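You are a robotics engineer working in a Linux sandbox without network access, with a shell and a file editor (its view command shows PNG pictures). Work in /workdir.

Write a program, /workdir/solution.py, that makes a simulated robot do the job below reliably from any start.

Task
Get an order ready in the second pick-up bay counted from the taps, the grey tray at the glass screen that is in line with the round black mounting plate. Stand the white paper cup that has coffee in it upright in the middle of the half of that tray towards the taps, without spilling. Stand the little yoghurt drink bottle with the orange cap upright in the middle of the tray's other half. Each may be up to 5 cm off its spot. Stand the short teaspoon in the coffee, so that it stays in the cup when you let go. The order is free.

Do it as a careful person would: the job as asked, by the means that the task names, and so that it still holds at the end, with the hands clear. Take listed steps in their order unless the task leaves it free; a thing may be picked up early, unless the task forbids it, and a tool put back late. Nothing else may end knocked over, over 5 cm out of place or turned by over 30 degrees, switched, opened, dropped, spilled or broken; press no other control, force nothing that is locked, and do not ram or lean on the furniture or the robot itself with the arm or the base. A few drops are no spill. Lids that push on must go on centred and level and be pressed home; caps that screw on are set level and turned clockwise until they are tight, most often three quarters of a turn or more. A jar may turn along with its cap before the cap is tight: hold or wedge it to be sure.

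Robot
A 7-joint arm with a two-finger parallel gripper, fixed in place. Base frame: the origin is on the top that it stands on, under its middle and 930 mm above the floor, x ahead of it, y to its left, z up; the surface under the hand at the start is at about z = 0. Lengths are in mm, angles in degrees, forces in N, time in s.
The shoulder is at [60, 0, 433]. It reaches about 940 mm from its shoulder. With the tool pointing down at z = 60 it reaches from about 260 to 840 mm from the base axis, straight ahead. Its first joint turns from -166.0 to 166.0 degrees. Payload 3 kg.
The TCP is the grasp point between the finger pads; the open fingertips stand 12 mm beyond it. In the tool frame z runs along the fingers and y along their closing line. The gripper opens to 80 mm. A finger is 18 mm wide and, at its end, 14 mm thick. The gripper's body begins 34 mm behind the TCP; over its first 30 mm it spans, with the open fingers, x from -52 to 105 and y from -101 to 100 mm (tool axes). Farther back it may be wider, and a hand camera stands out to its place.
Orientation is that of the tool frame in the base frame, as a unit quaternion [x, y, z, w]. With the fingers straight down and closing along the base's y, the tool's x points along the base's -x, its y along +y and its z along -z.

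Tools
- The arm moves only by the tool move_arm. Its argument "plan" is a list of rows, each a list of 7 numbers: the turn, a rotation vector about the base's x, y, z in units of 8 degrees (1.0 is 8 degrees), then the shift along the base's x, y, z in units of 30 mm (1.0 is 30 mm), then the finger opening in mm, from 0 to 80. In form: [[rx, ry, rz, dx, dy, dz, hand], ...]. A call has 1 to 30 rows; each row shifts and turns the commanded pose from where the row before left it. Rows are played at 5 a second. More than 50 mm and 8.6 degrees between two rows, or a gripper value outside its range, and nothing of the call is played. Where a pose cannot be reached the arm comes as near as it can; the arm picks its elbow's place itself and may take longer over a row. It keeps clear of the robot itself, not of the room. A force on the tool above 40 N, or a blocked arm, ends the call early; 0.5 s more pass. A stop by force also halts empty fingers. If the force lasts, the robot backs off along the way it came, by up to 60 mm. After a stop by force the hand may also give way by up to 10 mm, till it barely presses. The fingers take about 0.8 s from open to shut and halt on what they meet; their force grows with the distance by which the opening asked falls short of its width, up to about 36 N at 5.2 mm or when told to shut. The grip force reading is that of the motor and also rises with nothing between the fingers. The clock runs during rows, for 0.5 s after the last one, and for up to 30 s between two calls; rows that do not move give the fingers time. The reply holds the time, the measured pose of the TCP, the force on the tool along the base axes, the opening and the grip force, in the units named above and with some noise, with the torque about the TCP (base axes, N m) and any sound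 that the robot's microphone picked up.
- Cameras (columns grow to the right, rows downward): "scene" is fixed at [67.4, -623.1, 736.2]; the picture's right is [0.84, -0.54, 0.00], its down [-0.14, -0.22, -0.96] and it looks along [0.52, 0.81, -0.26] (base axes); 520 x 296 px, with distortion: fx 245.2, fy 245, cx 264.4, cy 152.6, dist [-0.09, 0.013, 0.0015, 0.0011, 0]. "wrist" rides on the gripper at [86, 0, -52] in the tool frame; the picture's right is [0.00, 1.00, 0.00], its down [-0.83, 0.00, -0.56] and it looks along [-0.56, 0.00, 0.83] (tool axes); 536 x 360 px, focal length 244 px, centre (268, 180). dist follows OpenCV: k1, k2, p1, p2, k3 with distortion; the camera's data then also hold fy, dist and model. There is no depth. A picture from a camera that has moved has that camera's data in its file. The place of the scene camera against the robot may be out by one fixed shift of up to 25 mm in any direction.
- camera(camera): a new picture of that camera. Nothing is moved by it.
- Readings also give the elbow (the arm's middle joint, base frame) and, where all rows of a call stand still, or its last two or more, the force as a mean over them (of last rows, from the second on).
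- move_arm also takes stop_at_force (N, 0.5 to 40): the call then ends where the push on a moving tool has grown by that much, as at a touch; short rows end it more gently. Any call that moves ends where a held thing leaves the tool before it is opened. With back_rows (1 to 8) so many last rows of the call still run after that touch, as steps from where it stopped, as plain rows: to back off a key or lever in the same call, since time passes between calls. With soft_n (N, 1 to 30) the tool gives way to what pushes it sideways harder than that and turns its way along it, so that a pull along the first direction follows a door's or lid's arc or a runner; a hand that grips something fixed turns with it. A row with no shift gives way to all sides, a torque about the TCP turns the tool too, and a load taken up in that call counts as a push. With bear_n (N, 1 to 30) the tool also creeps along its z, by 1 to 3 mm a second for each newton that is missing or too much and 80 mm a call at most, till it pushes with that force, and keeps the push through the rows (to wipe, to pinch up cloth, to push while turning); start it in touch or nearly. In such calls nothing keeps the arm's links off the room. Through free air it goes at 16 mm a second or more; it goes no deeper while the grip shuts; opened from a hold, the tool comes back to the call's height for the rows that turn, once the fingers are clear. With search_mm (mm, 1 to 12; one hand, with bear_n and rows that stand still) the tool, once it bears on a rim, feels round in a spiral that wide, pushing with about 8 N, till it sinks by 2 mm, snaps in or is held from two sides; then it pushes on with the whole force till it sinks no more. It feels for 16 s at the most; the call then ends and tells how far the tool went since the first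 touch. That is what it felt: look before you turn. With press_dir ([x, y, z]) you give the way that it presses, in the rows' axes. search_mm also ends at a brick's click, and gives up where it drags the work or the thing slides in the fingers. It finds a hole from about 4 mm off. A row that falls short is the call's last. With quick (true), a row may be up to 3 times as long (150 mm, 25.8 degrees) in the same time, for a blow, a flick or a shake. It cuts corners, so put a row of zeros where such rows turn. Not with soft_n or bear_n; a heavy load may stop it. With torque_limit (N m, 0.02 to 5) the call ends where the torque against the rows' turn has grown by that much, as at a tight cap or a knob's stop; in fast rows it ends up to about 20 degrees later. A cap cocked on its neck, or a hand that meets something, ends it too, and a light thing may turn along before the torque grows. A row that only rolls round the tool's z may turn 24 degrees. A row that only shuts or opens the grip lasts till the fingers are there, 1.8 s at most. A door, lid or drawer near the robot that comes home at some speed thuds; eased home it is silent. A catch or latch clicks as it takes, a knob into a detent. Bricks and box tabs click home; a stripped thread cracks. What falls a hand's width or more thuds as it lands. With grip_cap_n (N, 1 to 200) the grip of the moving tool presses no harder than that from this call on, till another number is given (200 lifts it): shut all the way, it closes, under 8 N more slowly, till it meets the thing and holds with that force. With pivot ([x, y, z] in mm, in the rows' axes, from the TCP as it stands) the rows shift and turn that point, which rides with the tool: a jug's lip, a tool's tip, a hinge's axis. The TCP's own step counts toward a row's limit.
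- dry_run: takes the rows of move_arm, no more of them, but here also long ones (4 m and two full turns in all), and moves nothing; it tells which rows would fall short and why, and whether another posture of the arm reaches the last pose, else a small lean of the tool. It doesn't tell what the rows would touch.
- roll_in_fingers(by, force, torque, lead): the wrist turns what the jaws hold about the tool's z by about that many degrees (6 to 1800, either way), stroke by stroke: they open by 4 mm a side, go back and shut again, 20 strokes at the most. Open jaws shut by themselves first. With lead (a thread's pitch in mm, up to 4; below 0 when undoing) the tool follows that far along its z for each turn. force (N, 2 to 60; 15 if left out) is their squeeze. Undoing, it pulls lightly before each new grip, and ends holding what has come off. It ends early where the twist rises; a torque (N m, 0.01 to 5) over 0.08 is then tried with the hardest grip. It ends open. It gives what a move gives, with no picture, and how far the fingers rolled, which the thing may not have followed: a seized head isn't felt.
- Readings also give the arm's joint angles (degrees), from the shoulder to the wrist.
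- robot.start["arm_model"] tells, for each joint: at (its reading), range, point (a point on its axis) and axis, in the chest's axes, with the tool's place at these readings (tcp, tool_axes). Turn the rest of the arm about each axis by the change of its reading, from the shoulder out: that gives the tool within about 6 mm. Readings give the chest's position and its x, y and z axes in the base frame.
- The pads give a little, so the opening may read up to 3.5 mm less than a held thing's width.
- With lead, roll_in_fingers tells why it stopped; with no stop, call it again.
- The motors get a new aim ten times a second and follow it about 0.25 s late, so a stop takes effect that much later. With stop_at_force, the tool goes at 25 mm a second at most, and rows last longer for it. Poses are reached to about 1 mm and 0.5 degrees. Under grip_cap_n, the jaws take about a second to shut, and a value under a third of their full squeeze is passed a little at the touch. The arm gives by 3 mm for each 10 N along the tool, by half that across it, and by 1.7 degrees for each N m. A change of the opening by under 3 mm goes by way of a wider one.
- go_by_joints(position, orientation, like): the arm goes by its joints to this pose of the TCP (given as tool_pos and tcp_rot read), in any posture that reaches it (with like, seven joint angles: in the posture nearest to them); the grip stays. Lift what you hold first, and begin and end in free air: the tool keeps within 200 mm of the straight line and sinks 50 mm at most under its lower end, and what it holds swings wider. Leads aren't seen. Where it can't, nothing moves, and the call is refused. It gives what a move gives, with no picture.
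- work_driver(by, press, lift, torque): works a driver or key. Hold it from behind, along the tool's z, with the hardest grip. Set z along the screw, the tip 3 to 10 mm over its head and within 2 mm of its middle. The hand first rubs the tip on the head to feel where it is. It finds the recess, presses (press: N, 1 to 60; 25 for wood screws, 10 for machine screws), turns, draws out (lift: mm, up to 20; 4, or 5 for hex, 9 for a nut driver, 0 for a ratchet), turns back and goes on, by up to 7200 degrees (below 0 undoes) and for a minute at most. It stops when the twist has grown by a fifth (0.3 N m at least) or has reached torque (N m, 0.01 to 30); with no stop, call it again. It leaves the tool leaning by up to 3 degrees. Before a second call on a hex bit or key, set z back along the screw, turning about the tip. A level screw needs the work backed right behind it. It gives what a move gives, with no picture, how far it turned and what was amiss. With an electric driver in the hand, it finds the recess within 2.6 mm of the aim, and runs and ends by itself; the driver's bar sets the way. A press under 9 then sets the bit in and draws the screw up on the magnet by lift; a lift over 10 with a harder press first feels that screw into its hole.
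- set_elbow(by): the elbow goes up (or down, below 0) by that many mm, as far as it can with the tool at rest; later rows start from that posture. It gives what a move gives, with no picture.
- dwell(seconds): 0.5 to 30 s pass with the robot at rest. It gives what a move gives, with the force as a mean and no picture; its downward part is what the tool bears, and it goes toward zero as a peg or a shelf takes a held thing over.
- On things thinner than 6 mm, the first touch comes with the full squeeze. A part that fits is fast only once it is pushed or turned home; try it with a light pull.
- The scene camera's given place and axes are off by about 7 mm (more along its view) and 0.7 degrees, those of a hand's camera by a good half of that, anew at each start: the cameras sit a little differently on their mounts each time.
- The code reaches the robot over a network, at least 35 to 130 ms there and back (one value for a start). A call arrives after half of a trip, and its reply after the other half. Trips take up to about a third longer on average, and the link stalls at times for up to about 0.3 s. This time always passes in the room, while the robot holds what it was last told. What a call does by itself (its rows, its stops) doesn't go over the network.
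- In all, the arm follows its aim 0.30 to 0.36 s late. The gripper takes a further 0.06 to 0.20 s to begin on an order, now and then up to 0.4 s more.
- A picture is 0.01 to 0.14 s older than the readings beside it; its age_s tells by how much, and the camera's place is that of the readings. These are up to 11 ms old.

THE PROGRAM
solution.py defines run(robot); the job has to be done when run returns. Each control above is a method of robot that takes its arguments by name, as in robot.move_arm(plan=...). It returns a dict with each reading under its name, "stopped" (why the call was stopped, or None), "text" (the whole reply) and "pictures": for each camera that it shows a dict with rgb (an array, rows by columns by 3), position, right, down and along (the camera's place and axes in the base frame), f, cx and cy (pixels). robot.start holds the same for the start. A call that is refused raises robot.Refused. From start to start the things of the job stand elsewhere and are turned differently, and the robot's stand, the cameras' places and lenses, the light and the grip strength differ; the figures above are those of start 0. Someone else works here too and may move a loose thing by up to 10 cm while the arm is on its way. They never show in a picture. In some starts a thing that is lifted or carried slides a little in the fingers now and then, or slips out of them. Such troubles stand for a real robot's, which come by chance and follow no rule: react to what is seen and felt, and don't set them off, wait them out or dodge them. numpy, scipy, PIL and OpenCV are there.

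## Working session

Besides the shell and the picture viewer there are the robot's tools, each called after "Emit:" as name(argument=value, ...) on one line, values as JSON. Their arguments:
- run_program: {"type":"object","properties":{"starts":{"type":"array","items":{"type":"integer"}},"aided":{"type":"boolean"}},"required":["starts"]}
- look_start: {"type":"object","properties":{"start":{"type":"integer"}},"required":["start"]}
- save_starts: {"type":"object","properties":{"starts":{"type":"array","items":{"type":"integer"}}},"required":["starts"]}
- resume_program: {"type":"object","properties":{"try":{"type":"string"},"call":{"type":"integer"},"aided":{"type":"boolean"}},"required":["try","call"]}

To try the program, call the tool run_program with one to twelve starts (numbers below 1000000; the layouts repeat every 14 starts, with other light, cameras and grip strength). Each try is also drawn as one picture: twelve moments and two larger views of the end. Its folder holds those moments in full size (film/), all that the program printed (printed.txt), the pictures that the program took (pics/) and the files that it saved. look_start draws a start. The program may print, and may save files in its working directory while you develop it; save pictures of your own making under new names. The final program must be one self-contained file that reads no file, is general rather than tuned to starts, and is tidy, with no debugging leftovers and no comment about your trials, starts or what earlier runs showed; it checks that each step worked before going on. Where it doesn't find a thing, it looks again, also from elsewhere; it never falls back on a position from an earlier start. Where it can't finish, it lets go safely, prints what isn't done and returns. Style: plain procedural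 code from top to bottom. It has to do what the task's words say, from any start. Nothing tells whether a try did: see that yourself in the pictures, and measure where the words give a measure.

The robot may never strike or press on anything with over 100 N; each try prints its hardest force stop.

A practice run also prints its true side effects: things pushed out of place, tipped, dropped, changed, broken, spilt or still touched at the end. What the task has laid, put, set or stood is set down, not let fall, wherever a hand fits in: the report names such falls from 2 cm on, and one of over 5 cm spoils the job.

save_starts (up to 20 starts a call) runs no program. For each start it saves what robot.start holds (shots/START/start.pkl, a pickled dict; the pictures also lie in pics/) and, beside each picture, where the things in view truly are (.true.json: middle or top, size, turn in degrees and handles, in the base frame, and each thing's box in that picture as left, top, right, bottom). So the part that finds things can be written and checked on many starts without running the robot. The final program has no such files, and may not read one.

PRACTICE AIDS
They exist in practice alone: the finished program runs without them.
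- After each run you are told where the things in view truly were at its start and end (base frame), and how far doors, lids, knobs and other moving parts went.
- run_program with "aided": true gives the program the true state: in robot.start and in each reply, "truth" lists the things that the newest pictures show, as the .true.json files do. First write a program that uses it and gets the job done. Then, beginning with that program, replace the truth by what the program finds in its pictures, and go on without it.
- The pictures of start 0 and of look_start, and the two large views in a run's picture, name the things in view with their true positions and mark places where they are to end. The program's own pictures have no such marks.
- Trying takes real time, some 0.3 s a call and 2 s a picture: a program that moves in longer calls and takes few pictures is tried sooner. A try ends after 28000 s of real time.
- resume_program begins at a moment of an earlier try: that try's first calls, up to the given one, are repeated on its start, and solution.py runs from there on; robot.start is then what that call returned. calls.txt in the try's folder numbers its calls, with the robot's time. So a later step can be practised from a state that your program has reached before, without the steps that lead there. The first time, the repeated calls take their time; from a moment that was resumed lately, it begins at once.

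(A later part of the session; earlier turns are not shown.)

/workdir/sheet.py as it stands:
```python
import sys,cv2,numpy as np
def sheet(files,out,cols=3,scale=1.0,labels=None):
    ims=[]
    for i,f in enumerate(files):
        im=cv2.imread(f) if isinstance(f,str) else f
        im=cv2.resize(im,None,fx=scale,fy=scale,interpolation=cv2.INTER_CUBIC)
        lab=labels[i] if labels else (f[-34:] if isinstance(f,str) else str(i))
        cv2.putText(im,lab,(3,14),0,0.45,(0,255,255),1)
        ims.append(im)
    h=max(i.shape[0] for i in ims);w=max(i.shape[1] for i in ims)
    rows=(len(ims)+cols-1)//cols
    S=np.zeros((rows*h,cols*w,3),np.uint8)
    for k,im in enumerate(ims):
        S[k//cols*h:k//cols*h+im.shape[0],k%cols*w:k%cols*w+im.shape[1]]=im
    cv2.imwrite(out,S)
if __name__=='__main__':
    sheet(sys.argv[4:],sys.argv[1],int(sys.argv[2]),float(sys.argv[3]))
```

View /workdir/tmp/a.png

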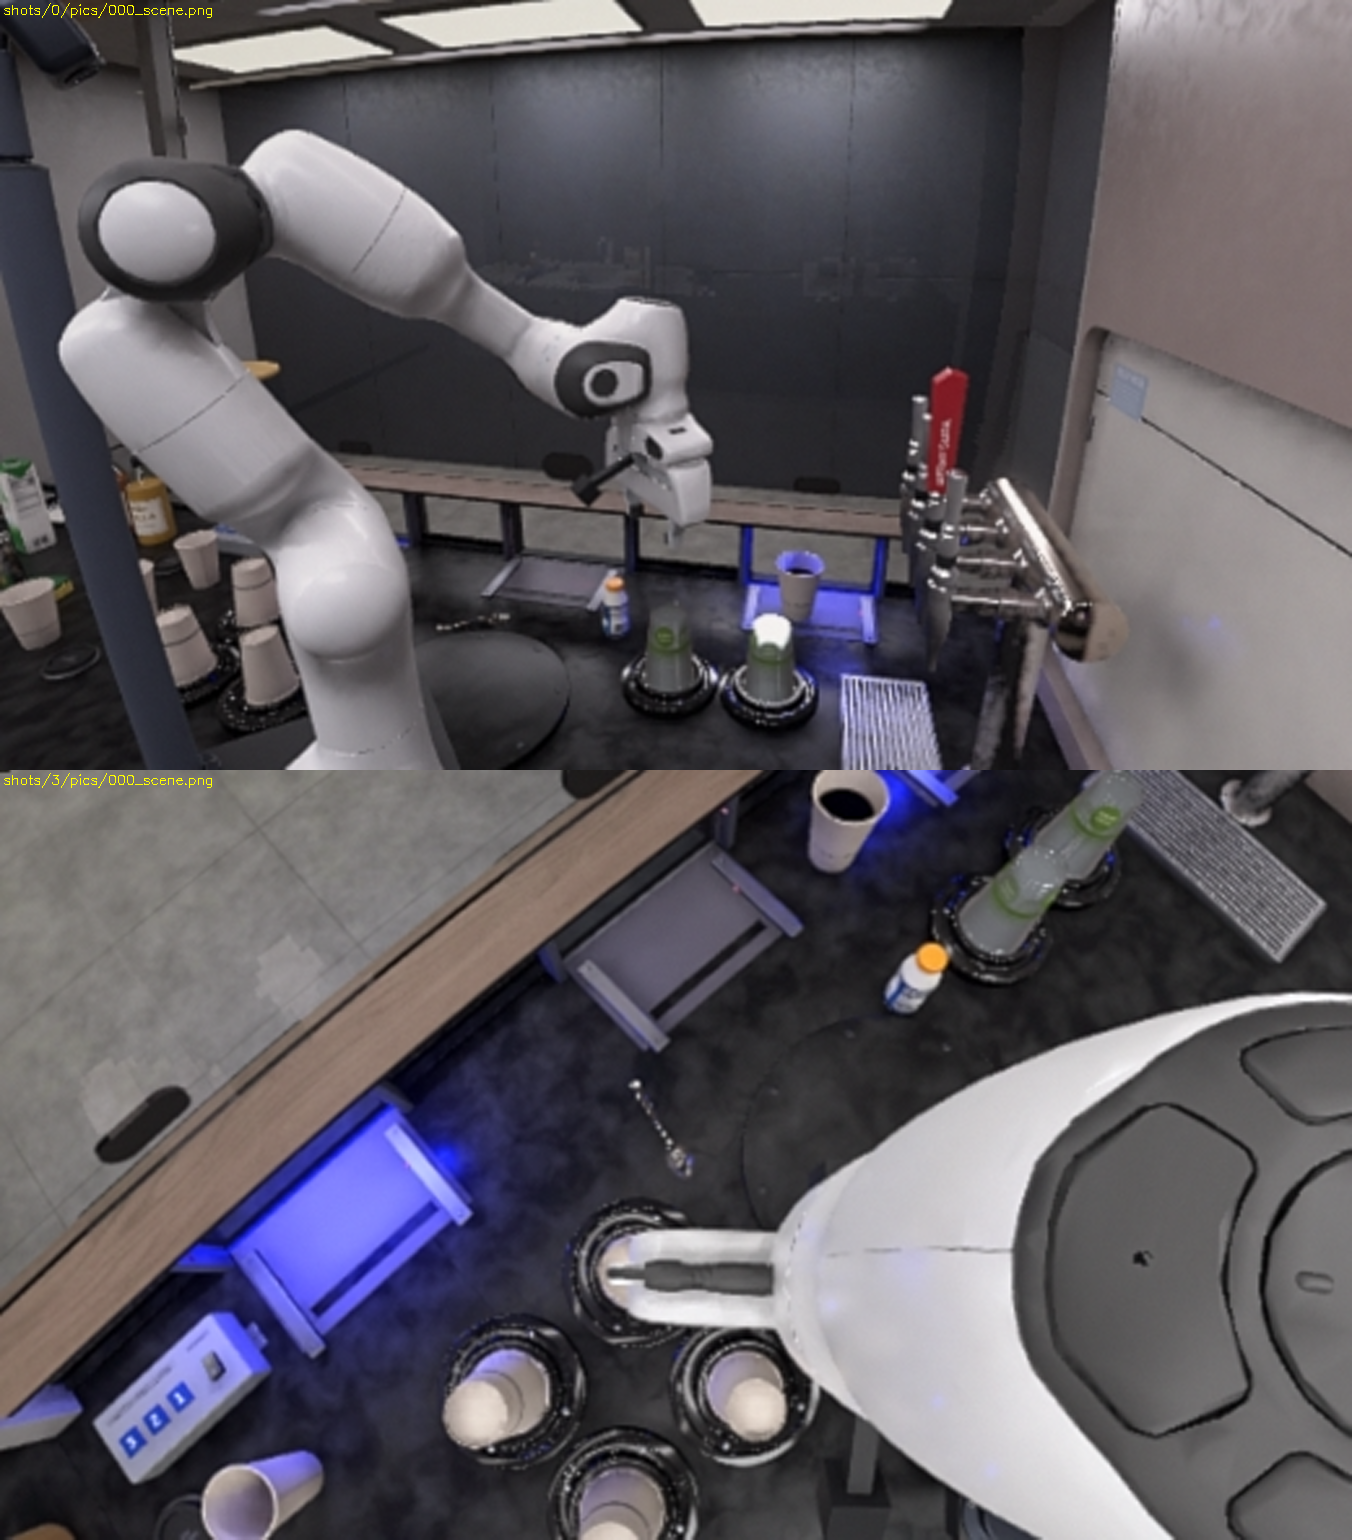

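```bash
cd /workdir; cat > lib0.py <<'E'
import numpy as np, cv2, pickle, json
from scipy.spatial.transform import Rotation as Rot
np.set_printoptions(precision=1, suppress=True, linewidth=160)
class S: pass
def unit(v):
    v=np.asarray(v,float); return v/np.linalg.norm(v)
def pose():
    return np.array(S.r['tool_pos'],float), Rot.from_quat(S.r['tcp_rot']).as_matrix()
def begin(robot):
    S.robot=robot; S.r=robot.start; S.gap=80
def tool(heading, pitch=0, roll=0):
    """heading: direction in which the camera looks; pitch>0 swings the fingers toward heading"""
    R0=np.diag([-1.,1,-1])
    return Rot.from_euler('z',heading,degrees=True).as_matrix()@Rot.from_euler('x',roll,degrees=True).as_matrix()@Rot.from_euler('y',-pitch,degrees=True).as_matrix()@R0
def rows_to(p0,R0,p,R,gap,step=40,turn=7):
    d=np.asarray(p,float)-p0; w=np.degrees(Rot.from_matrix(R@R0.T).as_rotvec())
    n=int(max(1,np.ceil(np.linalg.norm(d)/step),np.ceil(np.linalg.norm(w)/turn)))
    return [list(w/n/8)+list(d/n/30)+[gap]]*n
def play(rows,**k):
    for i in range(0,len(rows),30):
        S.r=S.robot.move_arm(plan=[[float(x) for x in r] for r in rows[i:i+30]],**k)
        if S.r['stopped']: print('STOP',S.r['stopped'],S.r['text']); break
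    return S.r
def go(p,R=None,gap=None,step=40,turn=7,**k):
    p0,R0=pose()
    if gap is not None: S.gap=gap
    return play(rows_to(p0,R0,p,R0 if R is None else R,S.gap,step,turn),**k)
def grip(gap,n=1,**k):
    S.gap=gap
    return play([[0,0,0,0,0,0,gap]]*n,**k)
def snap(c='wrist'):
    r=S.robot.camera(camera=c); return r
def show(t=''):
    r=S.r; print(t,r['time_s'],r['tool_pos'],r['tcp_rot'],'F',r['ft_force'],'T',r['wrist_torque'],'gap',r['finger_gap'],r['grasp_force'],'q',r['joint angles'],r['stopped'])
E
cat > e1.py <<'E'
def run(robot):
    begin(robot)
    print(json.dumps(robot.start.get('truth')))
    r=go([300,380,380],tool(45,0))
    print(r['text']); print(r.keys(), r['pictures'].keys())
    r=snap(); print(r['text']); print(r.keys()); print(json.dumps(r.get('truth')))
    for p,h,pt in [([330,400,200],45,0),([400,500,250],45,-20),([250,500,300],90,0),([100,500,350],120,0),([300,300,450],45,45),([200,350,600],100,70),([450,250,350],0,0),([600,100,350],0,0),([450,100,400],-45,25),([450,-100,400],-45,10)]:
        go(p,tool(h,pt)); show(); r=snap()
E
cat lib0.py e1.py > solution.py
```

```text
(no output)
```

Emit:
run_program(starts=[2], aided=true)

```text
start 2: the program ran to its end; ended at 28 s after 22 calls; force stops 0; side effects: none; picture: runs/003_start2/film.png
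truly, at the start (base frame, mm): large paper cup middle [864.0, 35.0, 55.0], turned 1.0 degrees; second pick-up bay top [401.0, 582.0, 4.0], turned 135.0 degrees; yoghurt drink middle [523.0, 470.0, 52.0], turned -20.0 degrees; teaspoon middle [161.0, 581.0, 7.0], turned -80.0 degrees; lid middle [523.0, 470.0, 102.0], turned -20.0 degrees; clear plastic cup middle [438.0, 181.0, 85.0], turned -135.0 degrees; clear plastic cup middle [438.0, 181.0, 77.0], turned -68.0 degrees; clear plastic cup middle [438.0, 181.0, 69.0], turned 0.0 degrees; clear plastic cup middle [438.0, 181.0, 61.0], turned 67.0 degrees; second hatch shutter middle [462.0, 644.0, 79.0], slid to 0.0 (shut 0.0, open 158.0)
truly, at the end (base frame, mm): 
truly, parts that move: second hatch shutter slides from 0 (shut) to 158 (open) mm: 0 at the start, 0 to 0 on the way, 0 at the end
57.0, 600.0, 7.0]]}, {"name": "lid", "centre": [523.0, 470.0, 102.0], "size": [34.0, 34.0, 10.0], "yaw": -20.0, "tilt": 0, "foot_top_z": [97.0, 107.0]}, {"name": "clear plastic cup", "centre": [438.0, 181.0, 85.0], "size": [88.0, 88.0, 118.0], "yaw": -135.0, "tilt": 180, "foot_top_z": [26.0, 144.0]}, {"name": "clear plastic cup", "centre": [438.0, 181.0, 77.0], "size": [88.0, 88.0, 118.0], "yaw": -68.0, "tilt": 180, "foot_top_z": [18.0, 136.0]}, {"name": "clear plastic cup", "centre": [438.0, 181.0, 69.0], "size": [88.0, 88.0, 118.0], "yaw": 0.0, "tilt": 180, "foot_top_z": [10.0, 128.0]}, {"name": "clear plastic cup", "centre": [438.0, 181.0, 61.0], "size": [88.0, 88.0, 118.0], "yaw": 67.0, "tilt": 180, "foot_top_z": [2.0, 120.0]}, {"name": "second hatch shutter", "centre": [462.0, 644.0, 79.0], "moves": "slides", "axis": [0.0, 0.0, -1.0], "now": 0.0, "shut_open": [0.0, 158.0]}]
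 4.1 [329.4, 400.0, 202.3] [-0.383, 0.924, 0.0, -0.002] F [0.2, 0.1, -0.8] T [0.01, 0.04, 0.0] gap 79.8 0.1 q [57.9, 13.7, -1.8, 140.7, 1.2, 25.7, 10.1] None
 5.8 [400.4, 500.3, 248.2] [-0.378, 0.91, -0.064, -0.157] F [0.1, -0.9, 0.3] T [0.01, 0.0, 0.01] gap 79.8 0.0 q [57.3, 33.1, -2.9, 96.4, 5.2, 70.0, 6.9] None
 8.2 [250.0, 500.4, 300.6] [-0.705, 0.709, -0.002, 0.001] F [0.2, 0.7, -0.8] T [-0.05, 0.04, -0.01] gap 79.8 0.0 q [61.9, 8.2, 7.4, 129.2, -1.9, 42.6, -19.1] None
 10.1 [99.2, 498.9, 348.9] [0.867, -0.499, 0.002, -0.001] F [0.5, 0.2, 0.8] T [0.0, -0.03, -0.03] gap 79.8 0.0 q [68.2, -2.0, 17.4, 133.9, 0.5, 48.1, -35.0] None
 13.8 [299.9, 299.7, 450.6] [-0.354, 0.853, 0.15, 0.353] F [0.1, -0.3, -0.8] T [-0.02, 0.01, 0.01] gap 79.8 0.0 q [39.0, -48.6, 23.9, 173.7, 36.3, 9.6, -16.1] None
 16.5 [200.5, 350.4, 600.0] [0.629, -0.525, -0.439, -0.369] F [-0.3, -0.9, 0.1] T [0.01, 0.02, 0.0] gap 79.8 0.0 q [88.9, -64.7, -21.7, 165.4, 40.6, 18.0, -65.2] None
 20.9 [450.2, 251.3, 351.1] [0.0, 1.0, -0.001, 0.0] F [0.9, 0.4, -1.1] T [0.02, -0.01, 0.06] gap 79.8 0.1 q [17.0, -8.3, 15.8, 140.6, 2.9, 47.5, 30.6] None
 23.0 [599.3, 100.3, 348.9] [0.0, 1.0, 0.0, -0.001] F [0.6, -0.7, -0.2] T [0.0, 0.02, 0.01] gap 79.8 0.0 q [6.1, 5.7, 4.5, 124.2, -0.6, 50.3, 10.9] None
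 25.5 [450.2, 98.8, 399.8] [0.376, 0.901, -0.082, 0.201] F [0.5, 0.9, -0.5] T [-0.02, -0.01, 0.01] gap 79.8 0.0 q [2.5, -29.5, 18.5, 155.8, -20.1, 43.0, 78.7] None
 27.6 [450.5, -99.4, 401.1] [0.378, 0.922, -0.032, 0.079] F [0.1, 0.2, 0.2] T [0.01, 0.04, 0.02] gap 79.8 0.1 q [-2.8, -28.0, -9.9, 153.4, -13.6, 46.7, 41.3] None
```

```bash
cd /workdir; ls runs/003_start2 runs/003_start2/*/; cut -c1-300 runs/003_start2/printed.txt | head -40; python3 sheet.py tmp/a.png 3 1 $(ls runs/003_start2/pics/*wrist.png | tail -12)
```

```text
runs/003_start2:
calls.txt
film
film.png
pics
printed.txt
solution.py

runs/003_start2/film/:
00_0s.png
01_0s.png
02_6s.png
03_6s.png
04_14s.png
05_14s.png
06_21s.png
07_21s.png
08_28s.png
09_28s.png
10_28s.png
11_28s.png

runs/003_start2/pics/:
000_scene.json
000_scene.png
000_wrist.json
000_wrist.png
002_wrist.json
002_wrist.png
004_wrist.json
004_wrist.png
007_wrist.json
007_wrist.png
009_wrist.json
009_wrist.png
011_wrist.json
011_wrist.png
014_wrist.json
014_wrist.png
016_wrist.json
016_wrist.png
019_wrist.json
019_wrist.png
021_wrist.json
021_wrist.png
023_wrist.json
023_wrist.png
026_wrist.json
026_wrist.png
[{"name": "large paper cup", "centre": [864.0, 35.0, 55.0], "size": [90.0, 90.0, 109.0], "yaw": 1.0, "tilt": 0, "foot_top_z": [0.0, 109.0]}, {"name": "second pick-up bay", "top": [401.0, 582.0, 4.0], "size": [190.0, 140.0], "yaw": 135.0}, {"name": "yoghurt drink", "centre": [523.0, 470.0, 52.0], "si
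time_s: 2.1
tool_pos: [299.9, 379.6, 379.1]
tcp_rot: [-0.383, 0.924, 0.0, -0.001]
ft_force: [0.2, -1.1, 0.3]
wrist_torque: [-0.03, -0.01, 0.03]
finger_gap: 79.8
grasp_force: 0.1
joint angles: [60.4, -13.1, -2.7, 141.4, -0.7, 51.9, 13.2]
elbow: [66.3, 4.6, 759.3]
joints allow a turn about the tool's z of: [110.0, -230.0]
chest position: [0.2, 0.1, 433.0]
chest axes: [[1.0, 0.0, 0.0], [0.0, 1.0, 0.0], [0.0, 0.0, 1.0]]
dict_keys(['stopped', 'text', 'time_s', 'tool_pos', 'tcp_rot', 'ft_force', 'wrist_torque', 'finger_gap', 'grasp_force', 'joint angles', 'elbow', "joints allow a turn about the tool's z of", 'chest position', 'chest axes', 'truth', 'pictures']) dict_keys([])
taken
dict_keys(['stopped', 'text', 'taken', 'truth', 'pictures'])
[{"name": "large paper cup", "centre": [864.0, 35.0, 55.0], "size": [90.0, 90.0, 109.0], "yaw": 1.0, "tilt": 0, "foot_top_z": [0.0, 109.0]}, {"name": "second pick-up bay", "top": [401.0, 582.0, 4.0], "size": [190.0, 140.0], "yaw": 135.0}, {"name": "yoghurt drink", "centre": [523.0, 470.0, 52.0], "si
 4.1 [329.4, 400.0, 202.3] [-0.383, 0.924, 0.0, -0.002] F [0.2, 0.1, -0.8] T [0.01, 0.04, 0.0] gap 79.8 0.1 q [57.9, 13.7, -1.8, 140.7, 1.2, 25.7, 10.1] None
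 5.8 [400.4, 500.3, 248.2] [-0.378, 0.91, -0.064, -0.157] F [0.1, -0.9, 0.3] T [0.01, 0.0, 0.01] gap 79.8 0.0 q [57.3, 33.1, -2.9, 96.4, 5.2, 70.0, 6.9] None
 8.2 [250.0, 500.4, 300.6] [-0.705, 0.709, -0.002, 0.001] F [0.2, 0.7, -0.8] T [-0.05, 0.04, -0.01] gap 79.8 0.0 q [61.9, 8.2, 7.4, 129.2, -1.9, 42.6, -19.1] None
 10.1 [99.2, 498.9, 348.9] [0.867, -0.499, 0.002, -0.001] F [0.5, 0.2, 0.8] T [0.0, -0.03, -0.03] gap 79.8 0.0 q [68.2, -2.0, 17.4, 133.9, 0.5, 48.1, -35.0] None
 13.8 [299.9, 299.7, 450.6] [-0.354, 0.853, 0.15, 0.353] F [0.1, -0.3, -0.8] T [-0.02, 0.01, 0.01] gap 79.8 0.0 q [39.0, -48.6, 23.9, 173.7, 36.3, 9.6, -16.1] None
 16.5 [200.5, 350.4, 600.0] [0.629, -0.525, -0.439, -0.369] F [-0.3, -0.9, 0.1] T [0.01, 0.02, 0.0] gap 79.8 0.0 q [88.9, -64.7, -21.7, 165.4, 40.6, 18.0, -65.2] None
 20.9 [450.2, 251.3, 351.1] [0.0, 1.0, -0.001, 0.0] F [0.9, 0.4, -1.1] T [0.02, -0.01, 0.06] gap 79.8 0.1 q [17.0, -8.3, 15.8, 140.6, 2.9, 47.5, 30.6] None
 23.0 [599.3, 100.3, 348.9] [0.0, 1.0, 0.0, -0.001] F [0.6, -0.7, -0.2] T [0.0, 0.02, 0.01] gap 79.8 0.0 q [6.1, 5.7, 4.5, 124.2, -0.6, 50.3, 10.9] None
 25.5 [450.2, 98.8, 399.8] [0.376, 0.901, -0.082, 0.201] F [0.5, 0.9, -0.5] T [-0.02, -0.01, 0.01] gap 79.8 0.0 q [2.5, -29.5, 18.5, 155.8, -20.1, 43.0, 78.7] None
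 27.6 [450.5, -99.4, 401.1] [0.378, 0.922, -0.032, 0.079] F [0.1, 0.2, 0.2] T [0.01, 0.04, 0.02] gap 79.8 0.1 q [-2.8, -28.0, -9.9, 153.4, -13.6, 46.7, 41.3] None
```

View /workdir/tmp/a.png

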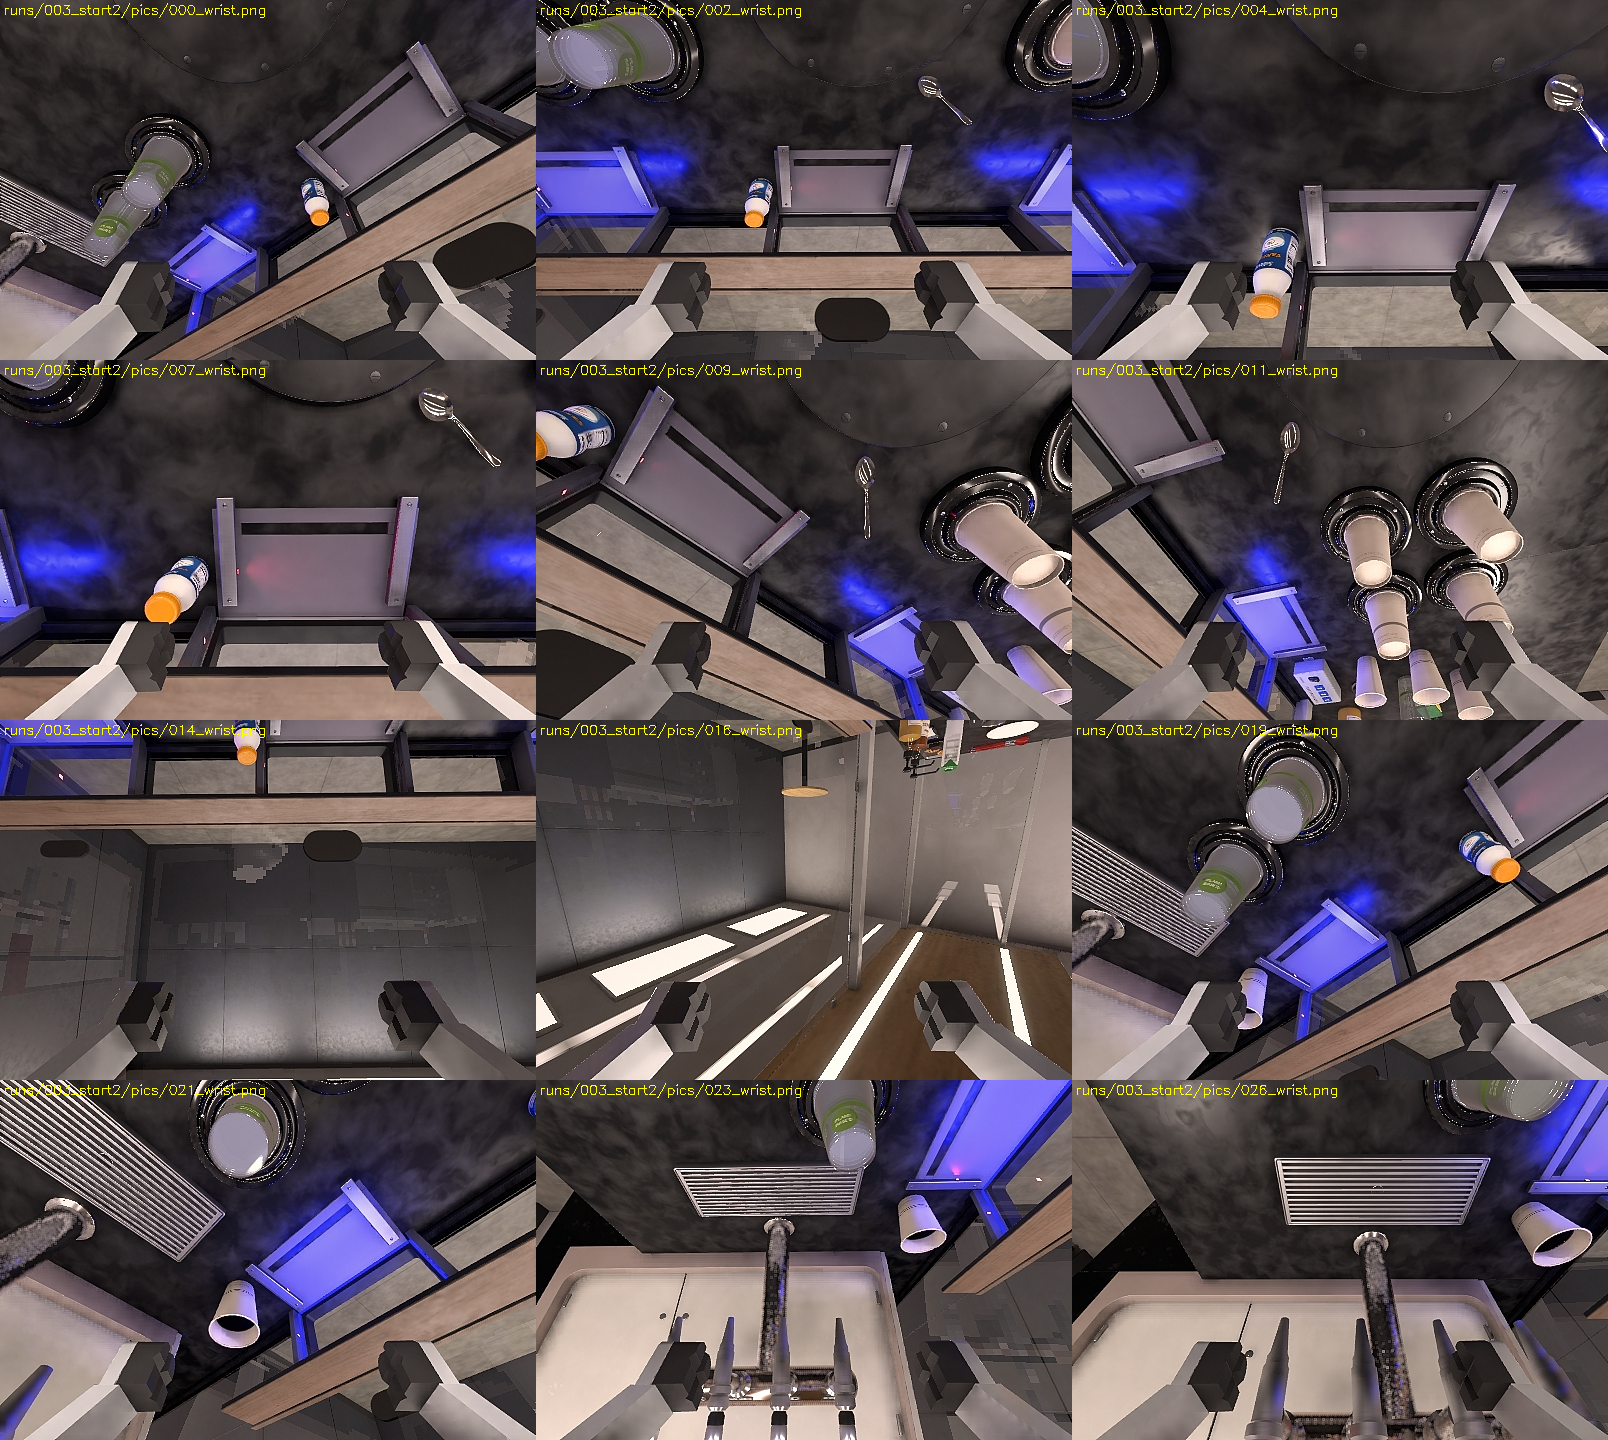

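View /workdir/runs/003_start2/film.png

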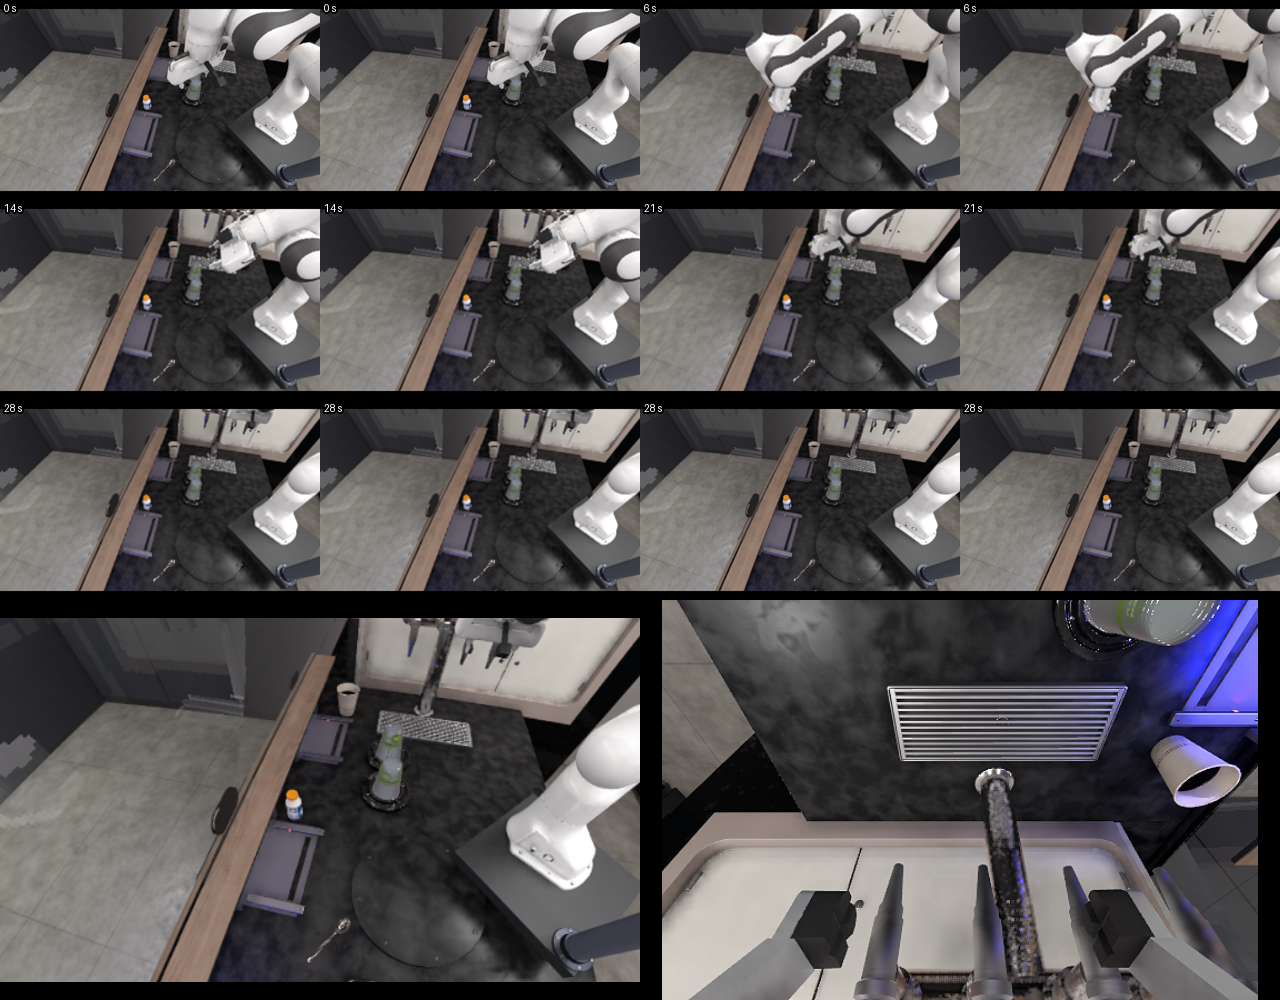

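```bash
cd /workdir; cat > geo.py <<'E'
import numpy as np, cv2, json, glob
np.set_printoptions(precision=1, suppress=True, linewidth=160)
def load(f):
    c=json.load(open(f.replace('.png','.json')))
    c={k:(np.array(v,float) if isinstance(v,list) else v) for k,v in c.items()}
    c['rgb']=cv2.imread(f)[:,:,::-1].copy(); c['file']=f
    return c
def proj(c,P):
    d=np.asarray(P,float)-c['position']
    z=d@c['along']; x=d@c['right']/z; y=d@c['down']/z
    if 'dist' in c:
        k1,k2,p1,p2,k3=c['dist']; r2=x*x+y*y; g=1+k1*r2+k2*r2*r2
        x,y=x*g+2*p1*x*y+p2*(r2+2*x*x), y*g+p1*(r2+2*y*y)+2*p2*x*y
    uv=np.stack([c['cx']+c['f']*x,c['cy']+c.get('fy',c['f'])*y],-1)
    uv[z<=1]=-1e4
    return uv
def ray(c,u,v):
    if 'dist' in c:
        K=np.array([[c['f'],0,c['cx']],[0,c['fy'],c['cy']],[0,0,1]])
        x,y=cv2.undistortPoints(np.array([[[u,v]]],float),K,c['dist']).ravel()
    else: x,y=(u-c['cx'])/c['f'],(v-c['cy'])/c['f']
    d=c['along']+x*c['right']+y*c['down']; return d/np.linalg.norm(d)
def toK(c,o,yaw):
    a=np.radians(yaw); R=np.array([[np.cos(a),-np.sin(a),0],[np.sin(a),np.cos(a),0],[0,0,1]])
    c=dict(c); c['position']=R.T@(c['position']-[o[0],o[1],0])
    for k in('right','down','along'): c[k]=R.T@c[k]
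    return c
def tri(obs):
    A=np.zeros((3,3));b=np.zeros(3)
    for c,u,v in obs:
        d=ray(c,u,v);M=np.eye(3)-np.outer(d,d);A+=M;b+=M@c['position']
    p=np.linalg.solve(A,b)
    return p,[np.linalg.norm(proj(c,p[None])[0]-[u,v]) for c,u,v in obs]
def plane(c,u,v,ax,val):
    d=ray(c,u,v); return c['position']+d*(val-c['position'][ax])/d[ax]
def ortho(c,x0,x1,y0,y1,z,res):
    X,Y=np.meshgrid(np.arange(x0,x1,res),np.arange(y1,y0,-res))
    uv=proj(c,np.stack([X,Y,np.full(X.shape,z)],-1)).astype(np.float32)
    return cv2.remap(c['rgb'],uv[...,0],uv[...,1],cv2.INTER_CUBIC)
def grid(im,x0,x1,y0,y1,res,step):
    im=im.copy()
    for x in range(int(np.ceil(x0/step))*step,x1,step):
        i=int((x-x0)/res); im[::4,i]=(0,255,0); cv2.putText(im,str(x),(i+2,12),0,.4,(255,255,0))
    for y in range(int(np.ceil(y0/step))*step,y1,step):
        i=min(int((y1-y)/res),im.shape[0]-1); im[i,::4]=(0,255,0); cv2.putText(im,str(y),(2,i-2),0,.4,(255,255,0))
    return im
E
python3 - <<'E'
from geo import *
cs=[toK(load(f),(401,582),-45) for f in sorted(glob.glob('runs/003_start2/pics/*.png'))]
b=(-800,1000,-750,200)
O=np.array([ortho(c,*b,0,1.2) for c in cs]).astype(float)
O[O.sum(-1)==0]=np.nan
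M=np.nan_to_num(np.nanmedian(O,0)); M=(255*(M/255)**.7).astype(np.uint8)
a=grid(M,*b,1.2,100)
c=[c for c in cs if '007_w' in c['file']][0]
b=(-180,180,-110,120)
t=grid(ortho(c,*b,4,.48),*b,.48,20)
c=[c for c in cs if '004_w' in c['file']][0]
t2=grid(ortho(c,*b,4,.48),*b,.48,20)
cv2.imwrite('tmp/a.png',np.vstack([a,np.hstack([t,t2])])[:,:,::-1])
E
```

```text
<stdin>:6: RuntimeWarning: All-NaN slice encountered
```

View /workdir/tmp/a.png

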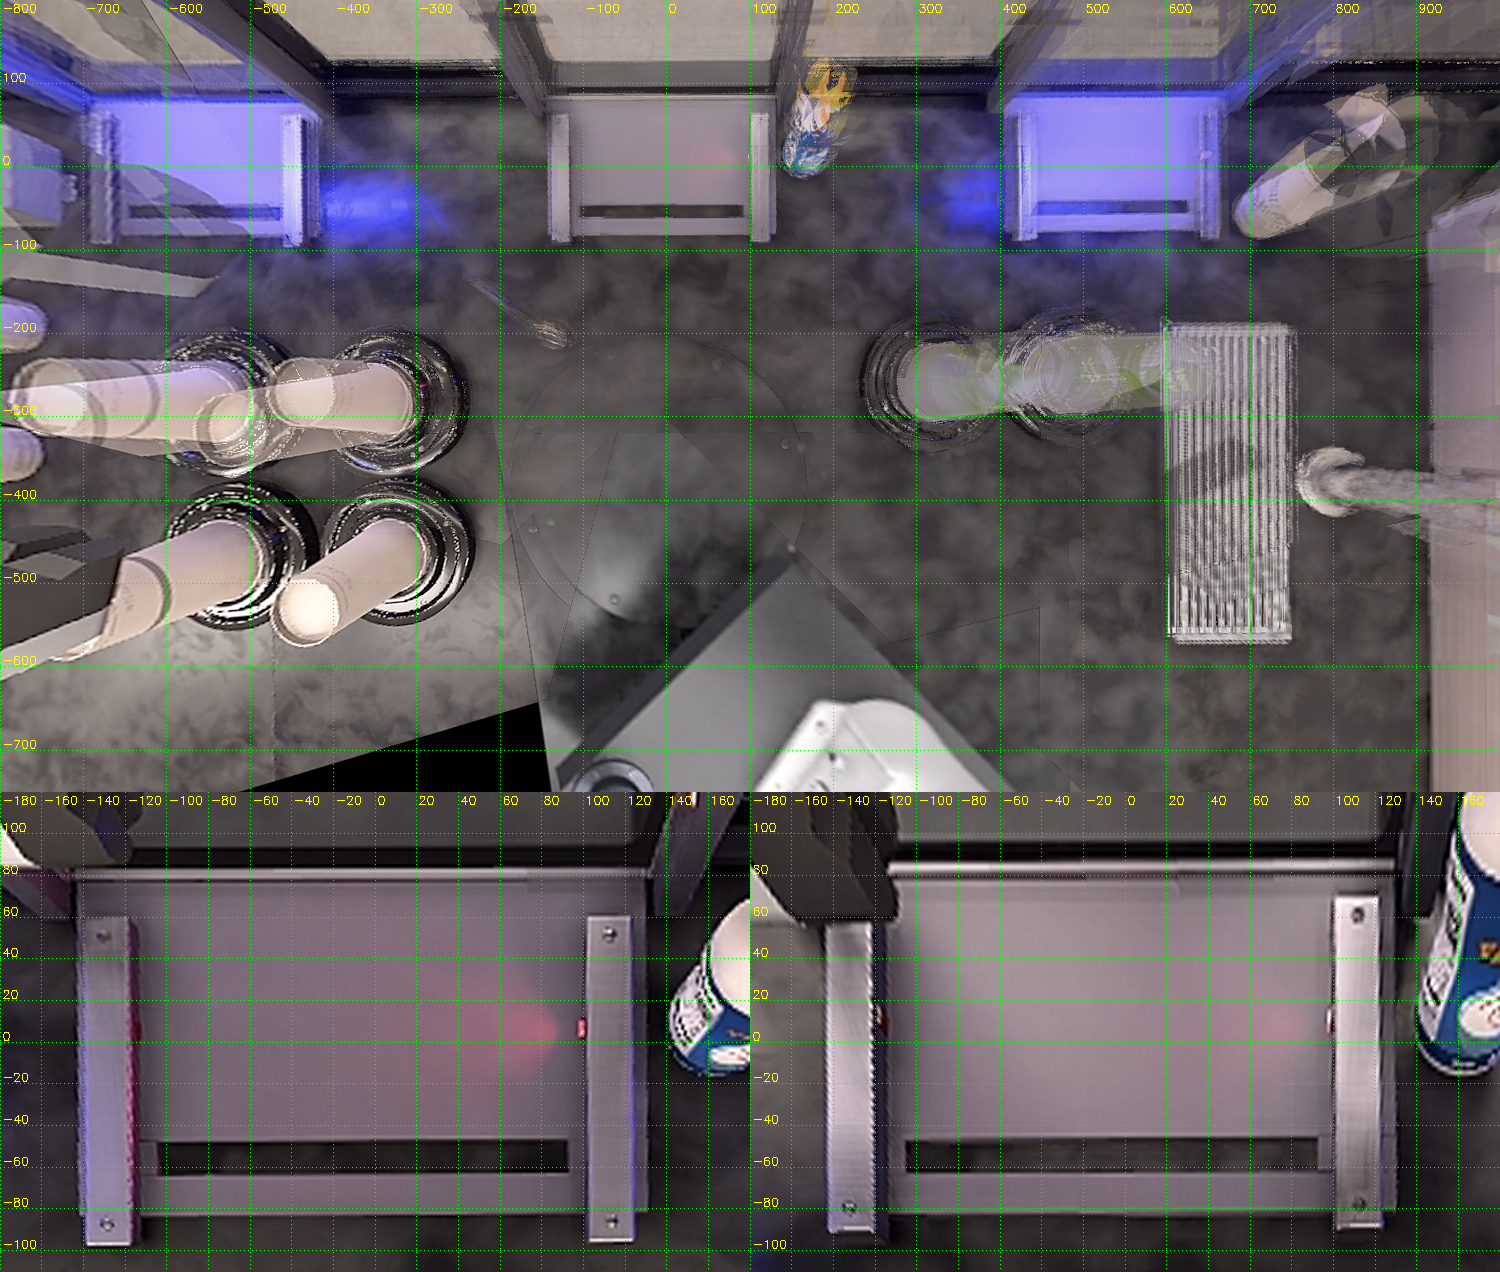

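```bash
cd /workdir; cat > crop.py <<'E'
import cv2,numpy as np
def crop(f,x0,y0,x1,y1,s,step=10,gamma=.75):
    im=cv2.imread(f) if isinstance(f,str) else f
    im=(255*(im[y0:y1,x0:x1]/255)**gamma).astype(np.uint8)
    im=cv2.resize(im,None,fx=s,fy=s,interpolation=cv2.INTER_CUBIC)
    if step:
      for x in range((x0+step-1)//step*step,x1,step):
        i=int((x-x0+.5)*s); im[::6,i]=(0,255,0); cv2.putText(im,str(x),(i+1,10),0,.35,(0,255,255))
      for y in range((y0+step-1)//step*step,y1,step):
        i=int((y-y0+.5)*s); im[i,::6]=(0,255,0); cv2.putText(im,str(y),(1,i-1),0,.35,(0,255,255))
    return im
E
python3 - <<'E'
from geo import *
cs={f[-13:-4]:toK(load(f),(401,582),-45) for f in sorted(glob.glob('runs/003_start2/pics/*.png'))}
# resample each picture as a function of the elevation angle seen along the glass
import numpy as np
out=[]
for k in ['002_wrist','007_wrist','014_wrist','009_wrist','019_wrist','021_wrist','023_wrist','000_scene']:
    c=cs[k]; print(k,c['position'])
    # plane y=80 (front view)
    X,Z=np.meshgrid(np.arange(-300,900,1.5),np.arange(290,-10,-1.5))
    uv=proj(c,np.stack([X,np.full(X.shape,60.),Z],-1)).astype(np.float32)
    im=cv2.remap(c['rgb'],uv[...,0],uv[...,1],cv2.INTER_CUBIC)
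    im=(255*(im/255)**.7).astype(np.uint8)
    out.append(grid(im,-300,900,-10,290,1.5,50))
cv2.imwrite('tmp/a.png',np.hstack([np.vstack(out[:4]),np.vstack(out[4:])])[:,:,::-1])
E
```

```text
002_wrist [  71.2 -301.   431.2]
007_wrist [  57.3 -122.4  325.6]
014_wrist [ 128.1 -369.   425.7]
009_wrist [  11.5 -226.1  352.3]
019_wrist [ 207.7 -260.3  402.5]
021_wrist [ 419.9 -261.6  401. ]
023_wrist [ 275.8 -306.3  410.1]
000_scene [-277.2 -196.2  716.6]
```

View /workdir/tmp/a.png

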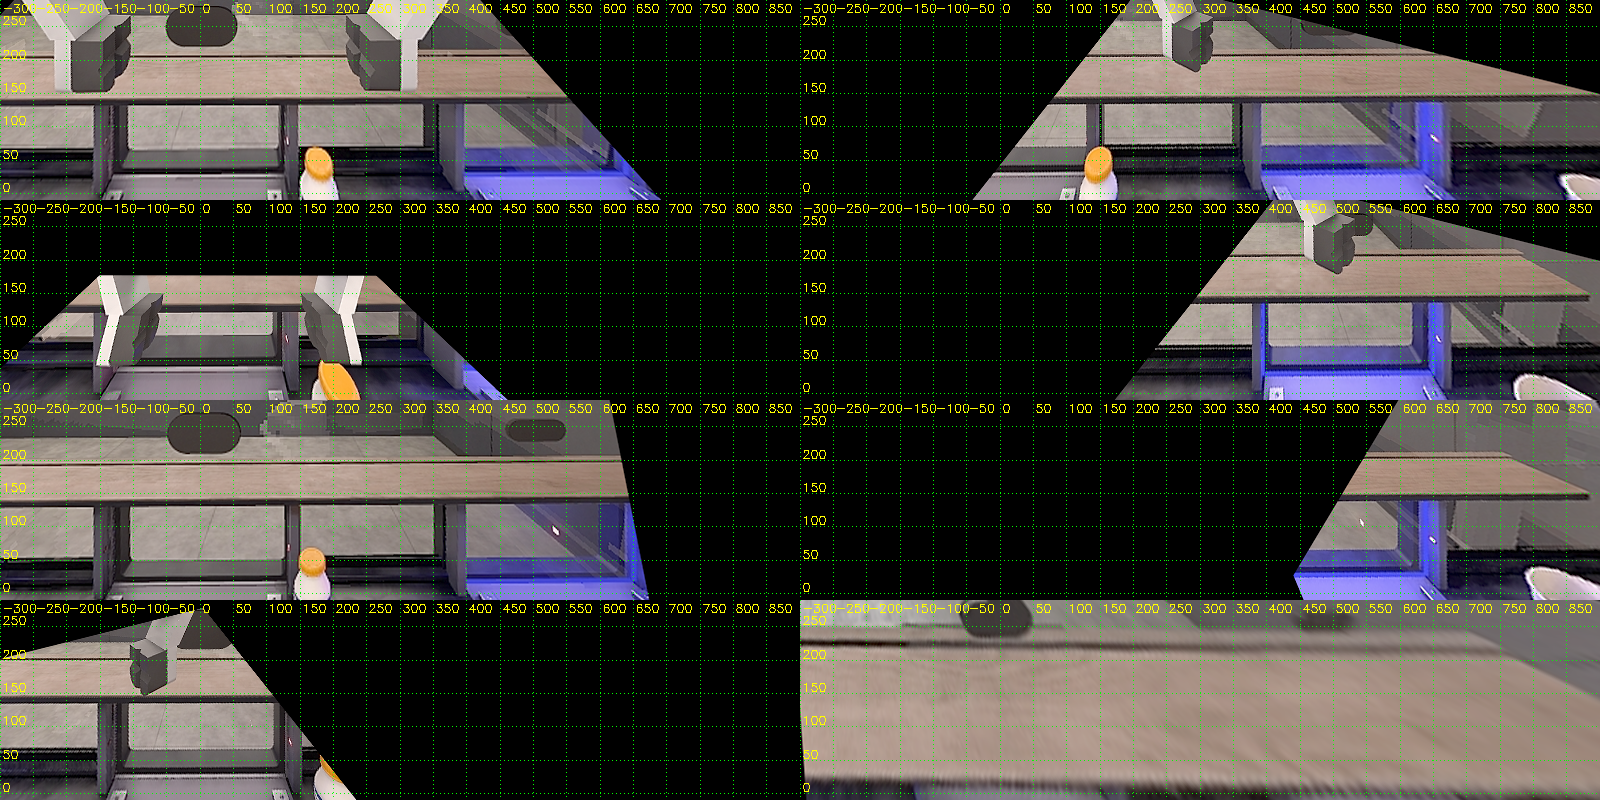

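```bash
cd /workdir; cat > solution.py <<'E'
import json
def run(robot):
    json.dump(robot.start.get('truth'),open('truth.json','w'))
E
```

```text
(no output)
```

Emit:
run_program(starts=[0,1,3,4,5,6,8,9,10,12,13], aided=true)

```text
start 0: the program ran to its end; ended at 0 s after 0 calls; force stops 0; side effects: none; picture: runs/004_start0/film.png
truly, at the start (base frame, mm): 
truly, at the end (base frame, mm):

start 1: the program ran to its end; ended at 0 s after 0 calls; force stops 0; side effects: none; picture: runs/004_start1/film.png
truly, at the start (base frame, mm): 
truly, at the end (base frame, mm):

start 3: the program ran to its end; ended at 0 s after 0 calls; force stops 0; side effects: none; picture: runs/004_start3/film.png
truly, at the start (base frame, mm): 
truly, at the end (base frame, mm):

start 4: the program ran to its end; ended at 0 s after 0 calls; force stops 0; side effects: none; picture: runs/004_start4/film.png
truly, at the start (base frame, mm): 
truly, at the end (base frame, mm):

start 5: the program ran to its end; ended at 0 s after 0 calls; force stops 0; side effects: none; picture: runs/004_start5/film.png
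truly, at the start (base frame, mm): 
truly, at the end (base frame, mm):

start 6: the program ran to its end; ended at 0 s after 0 calls; force stops 0; side effects: none; picture: runs/004_start6/film.png
truly, at the start (base frame, mm): 
truly, at the end (base frame, mm):

start 8: the program ran to its end; ended at 0 s after 0 calls; force stops 0; side effects: none; picture: runs/004_start8/film.png
truly, at the start (base frame, mm): 
truly, at the end (base frame, mm):

start 9: the program ran to its end; ended at 0 s after 0 calls; force stops 0; side effects: none; picture: runs/004_start9/film.png
truly, at the start (base frame, mm): 
truly, at the end (base frame, mm):

start 10: the program ran to its end; ended at 0 s after 0 calls; force stops 0; side effects: none; picture: runs/004_start10/film.png
truly, at the start (base frame, mm): 
truly, at the end (base frame, mm):

start 12: the program ran to its end; ended at 0 s after 0 calls; force stops 0; side effects: none; picture: runs/004_start12/film.png
truly, at the start (base frame, mm): 
truly, at the end (base frame, mm):

start 13: the program ran to its end; ended at 0 s after 0 calls; force stops 0; side effects: none; picture: runs/004_start13/film.png
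truly, at the start (base frame, mm): 
truly, at the end (base frame, mm):
```

```bash
cd /workdir; for d in runs/004*; do echo $d $(ls $d) $(cat $d/truth.json | cut -c1-100); done; rm -rf runs/004*
```

```text
runs/004_start0 film film.png pics printed.txt solution.py truth.json []
runs/004_start1 film film.png pics printed.txt solution.py truth.json []
runs/004_start10 film film.png pics printed.txt solution.py truth.json []
runs/004_start12 film film.png pics printed.txt solution.py truth.json []
runs/004_start13 film film.png pics printed.txt solution.py truth.json []
runs/004_start3 film film.png pics printed.txt solution.py truth.json []
runs/004_start4 film film.png pics printed.txt solution.py truth.json []
runs/004_start5 film film.png pics printed.txt solution.py truth.json []
runs/004_start6 film film.png pics printed.txt solution.py truth.json []
runs/004_start8 film film.png pics printed.txt solution.py truth.json []
runs/004_start9 film film.png pics printed.txt solution.py truth.json []
```

Emit:
save_starts(starts=[14,15,16,17,18,19,20,21,22,23,24,25,26,27,28,29,30,31,32,33])

```text
shots/14: start.pkl, 
shots/15: start.pkl, pics/000_scene.true.json, pics/000_wrist.true.json
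shots/16: start.pkl, pics/000_scene.true.json, pics/000_wrist.true.json
shots/17: start.pkl, 
shots/18: start.pkl, pics/000_scene.true.json, pics/000_wrist.true.json
shots/19: start.pkl, 
shots/20: start.pkl, pics/000_scene.true.json, pics/000_wrist.true.json
shots/21: start.pkl, 
shots/22: start.pkl, 
shots/23: start.pkl, 
shots/24: start.pkl, 
shots/25: start.pkl, 
shots/26: start.pkl, pics/000_scene.true.json, pics/000_wrist.true.json
shots/27: start.pkl, 
shots/28: start.pkl, 
shots/29: start.pkl, 
shots/30: start.pkl, 
shots/31: start.pkl, pics/000_scene.true.json, pics/000_wrist.true.json
shots/32: start.pkl, 
shots/33: start.pkl, pics/000_scene.true.json, pics/000_wrist.true.json
```

```bash
cd /workdir; python3 - <<'E'
import json,glob,numpy as np
np.set_printoptions(precision=0,suppress=True)
for f in sorted(glob.glob('shots/*/pics/000_scene.true.json'),key=lambda f:int(f.split('/')[1])%14):
    T=json.load(open(f))['things']; s=int(f.split('/')[1])
    b=[t for t in T if 'pick-up' in t['name']]
    if not b: print(s,[ (t['name'],t.get('centre')) for t in T]); continue
    b=b[0]; a=np.radians(b['yaw']-180); R=np.array([[np.cos(a),-np.sin(a)],[np.sin(a),np.cos(a)]])
    K=lambda p:R.T@(np.array(p[:2])-b['top'][:2])
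    print(s,s%14,'bay',b['top'],b['yaw'],'base',K([0,0]),*[f"| {t['name'][:9]} {K(t['centre'])} {t['centre'][2]} y{t['yaw']-b['yaw']+180 if 'yaw' in t else ''} t{t.get('tilt')}" for t in T if 'centre' in t and t['name'] not in('clear plastic cup','lid','second hatch shutter')])
E
python3 sheet.py tmp/s.png 4 .75 $(for i in $(seq 14 33); do echo shots/$i/pics/000_scene.png; done)
```

```text
15 1 bay [547.0, -436.0, 4.0] 45.0 base [  78. -695.] | large pap [556.   7.] 59.0 y-10.0 t0 | yoghurt d [ 446. -135.] 52.0 y97.0 t0 | teaspoon [ -50. -142.] 7.0 y-39.0 t5
2 2 bay [401.0, 582.0, 4.0] 135.0 base [ 128. -695.] | large pap [714. -59.] 55.0 y46.0 t0 | yoghurt d [165.   7.] 52.0 y25.0 t0 | teaspoon [-169. -170.] 7.0 y-35.0 t0
16 2 bay [401.0, 582.0, 4.0] 135.0 base [ 128. -695.] | large pap [714. -59.] 55.0 y46.0 t0 | yoghurt d [165.   7.] 52.0 y25.0 t0 | teaspoon [-169. -170.] 7.0 y-35.0 t0 | small pap [-318. -273.] 79.0 y180.0 t180
31 3 bay [471.0, 512.0, 4.0] 135.0 base [  29. -695.] | large pap [241. -36.] 55.0 y217.0 t0 | yoghurt d [ 155. -245.] 52.0 y77.0 t0 | teaspoon [-184. -167.] 7.0 y-103.0 t0
18 4 bay [471.0, 512.0, 4.0] 135.0 base [  29. -695.] | large pap [303.   1.] 55.0 y-37.0 t0 | yoghurt d [ 300. -129.] 52.0 y208.0 t0 | teaspoon [-113. -165.] 7.0 y8.0 t0
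33 5 bay [436.0, 547.0, 4.0] 135.0 base [  78. -695.] | large pap [ 759. -101.] 55.0 y-80.0 t0 | yoghurt d [ 390. -142.] 52.0 y-36.0 t0 | teaspoon [-103. -152.] 7.0 y146.0 t0
20 6 bay [471.0, 512.0, 4.0] 135.0 base [  29. -695.] | large pap [ 535. -120.] 55.0 y166.0 t0 | yoghurt d [245. -70.] 52.0 y-21.0 t0 | teaspoon [-210. -136.] 7.0 y-52.0 t0
7 7 bay [259.0, 582.0, 4.0] 135.0 base [ 228. -595.] | large pap [757.  -9.] 55.0 y-80.0 t0 | yoghurt d [ 501. -116.] 52.0 y210.0 t0 | teaspoon [ 101. -153.] 7.0 y-77.0 t0
11 11 bay [471.0, 512.0, 4.0] 135.0 base [  29. -695.] | large pap [709. -81.] 55.0 y19.0 t0 | yoghurt d [262. -19.] 52.0 y18.0 t0 | teaspoon [  71. -142.] 9.0 y-102.0 t13
26 12 bay [471.0, 512.0, 4.0] 135.0 base [  29. -695.] | large pap [ 514. -129.] 55.0 y-38.0 t0 | yoghurt d [359. -19.] 52.0 y123.0 t0 | teaspoon [218. -57.] 7.0 y-96.0 t0
```

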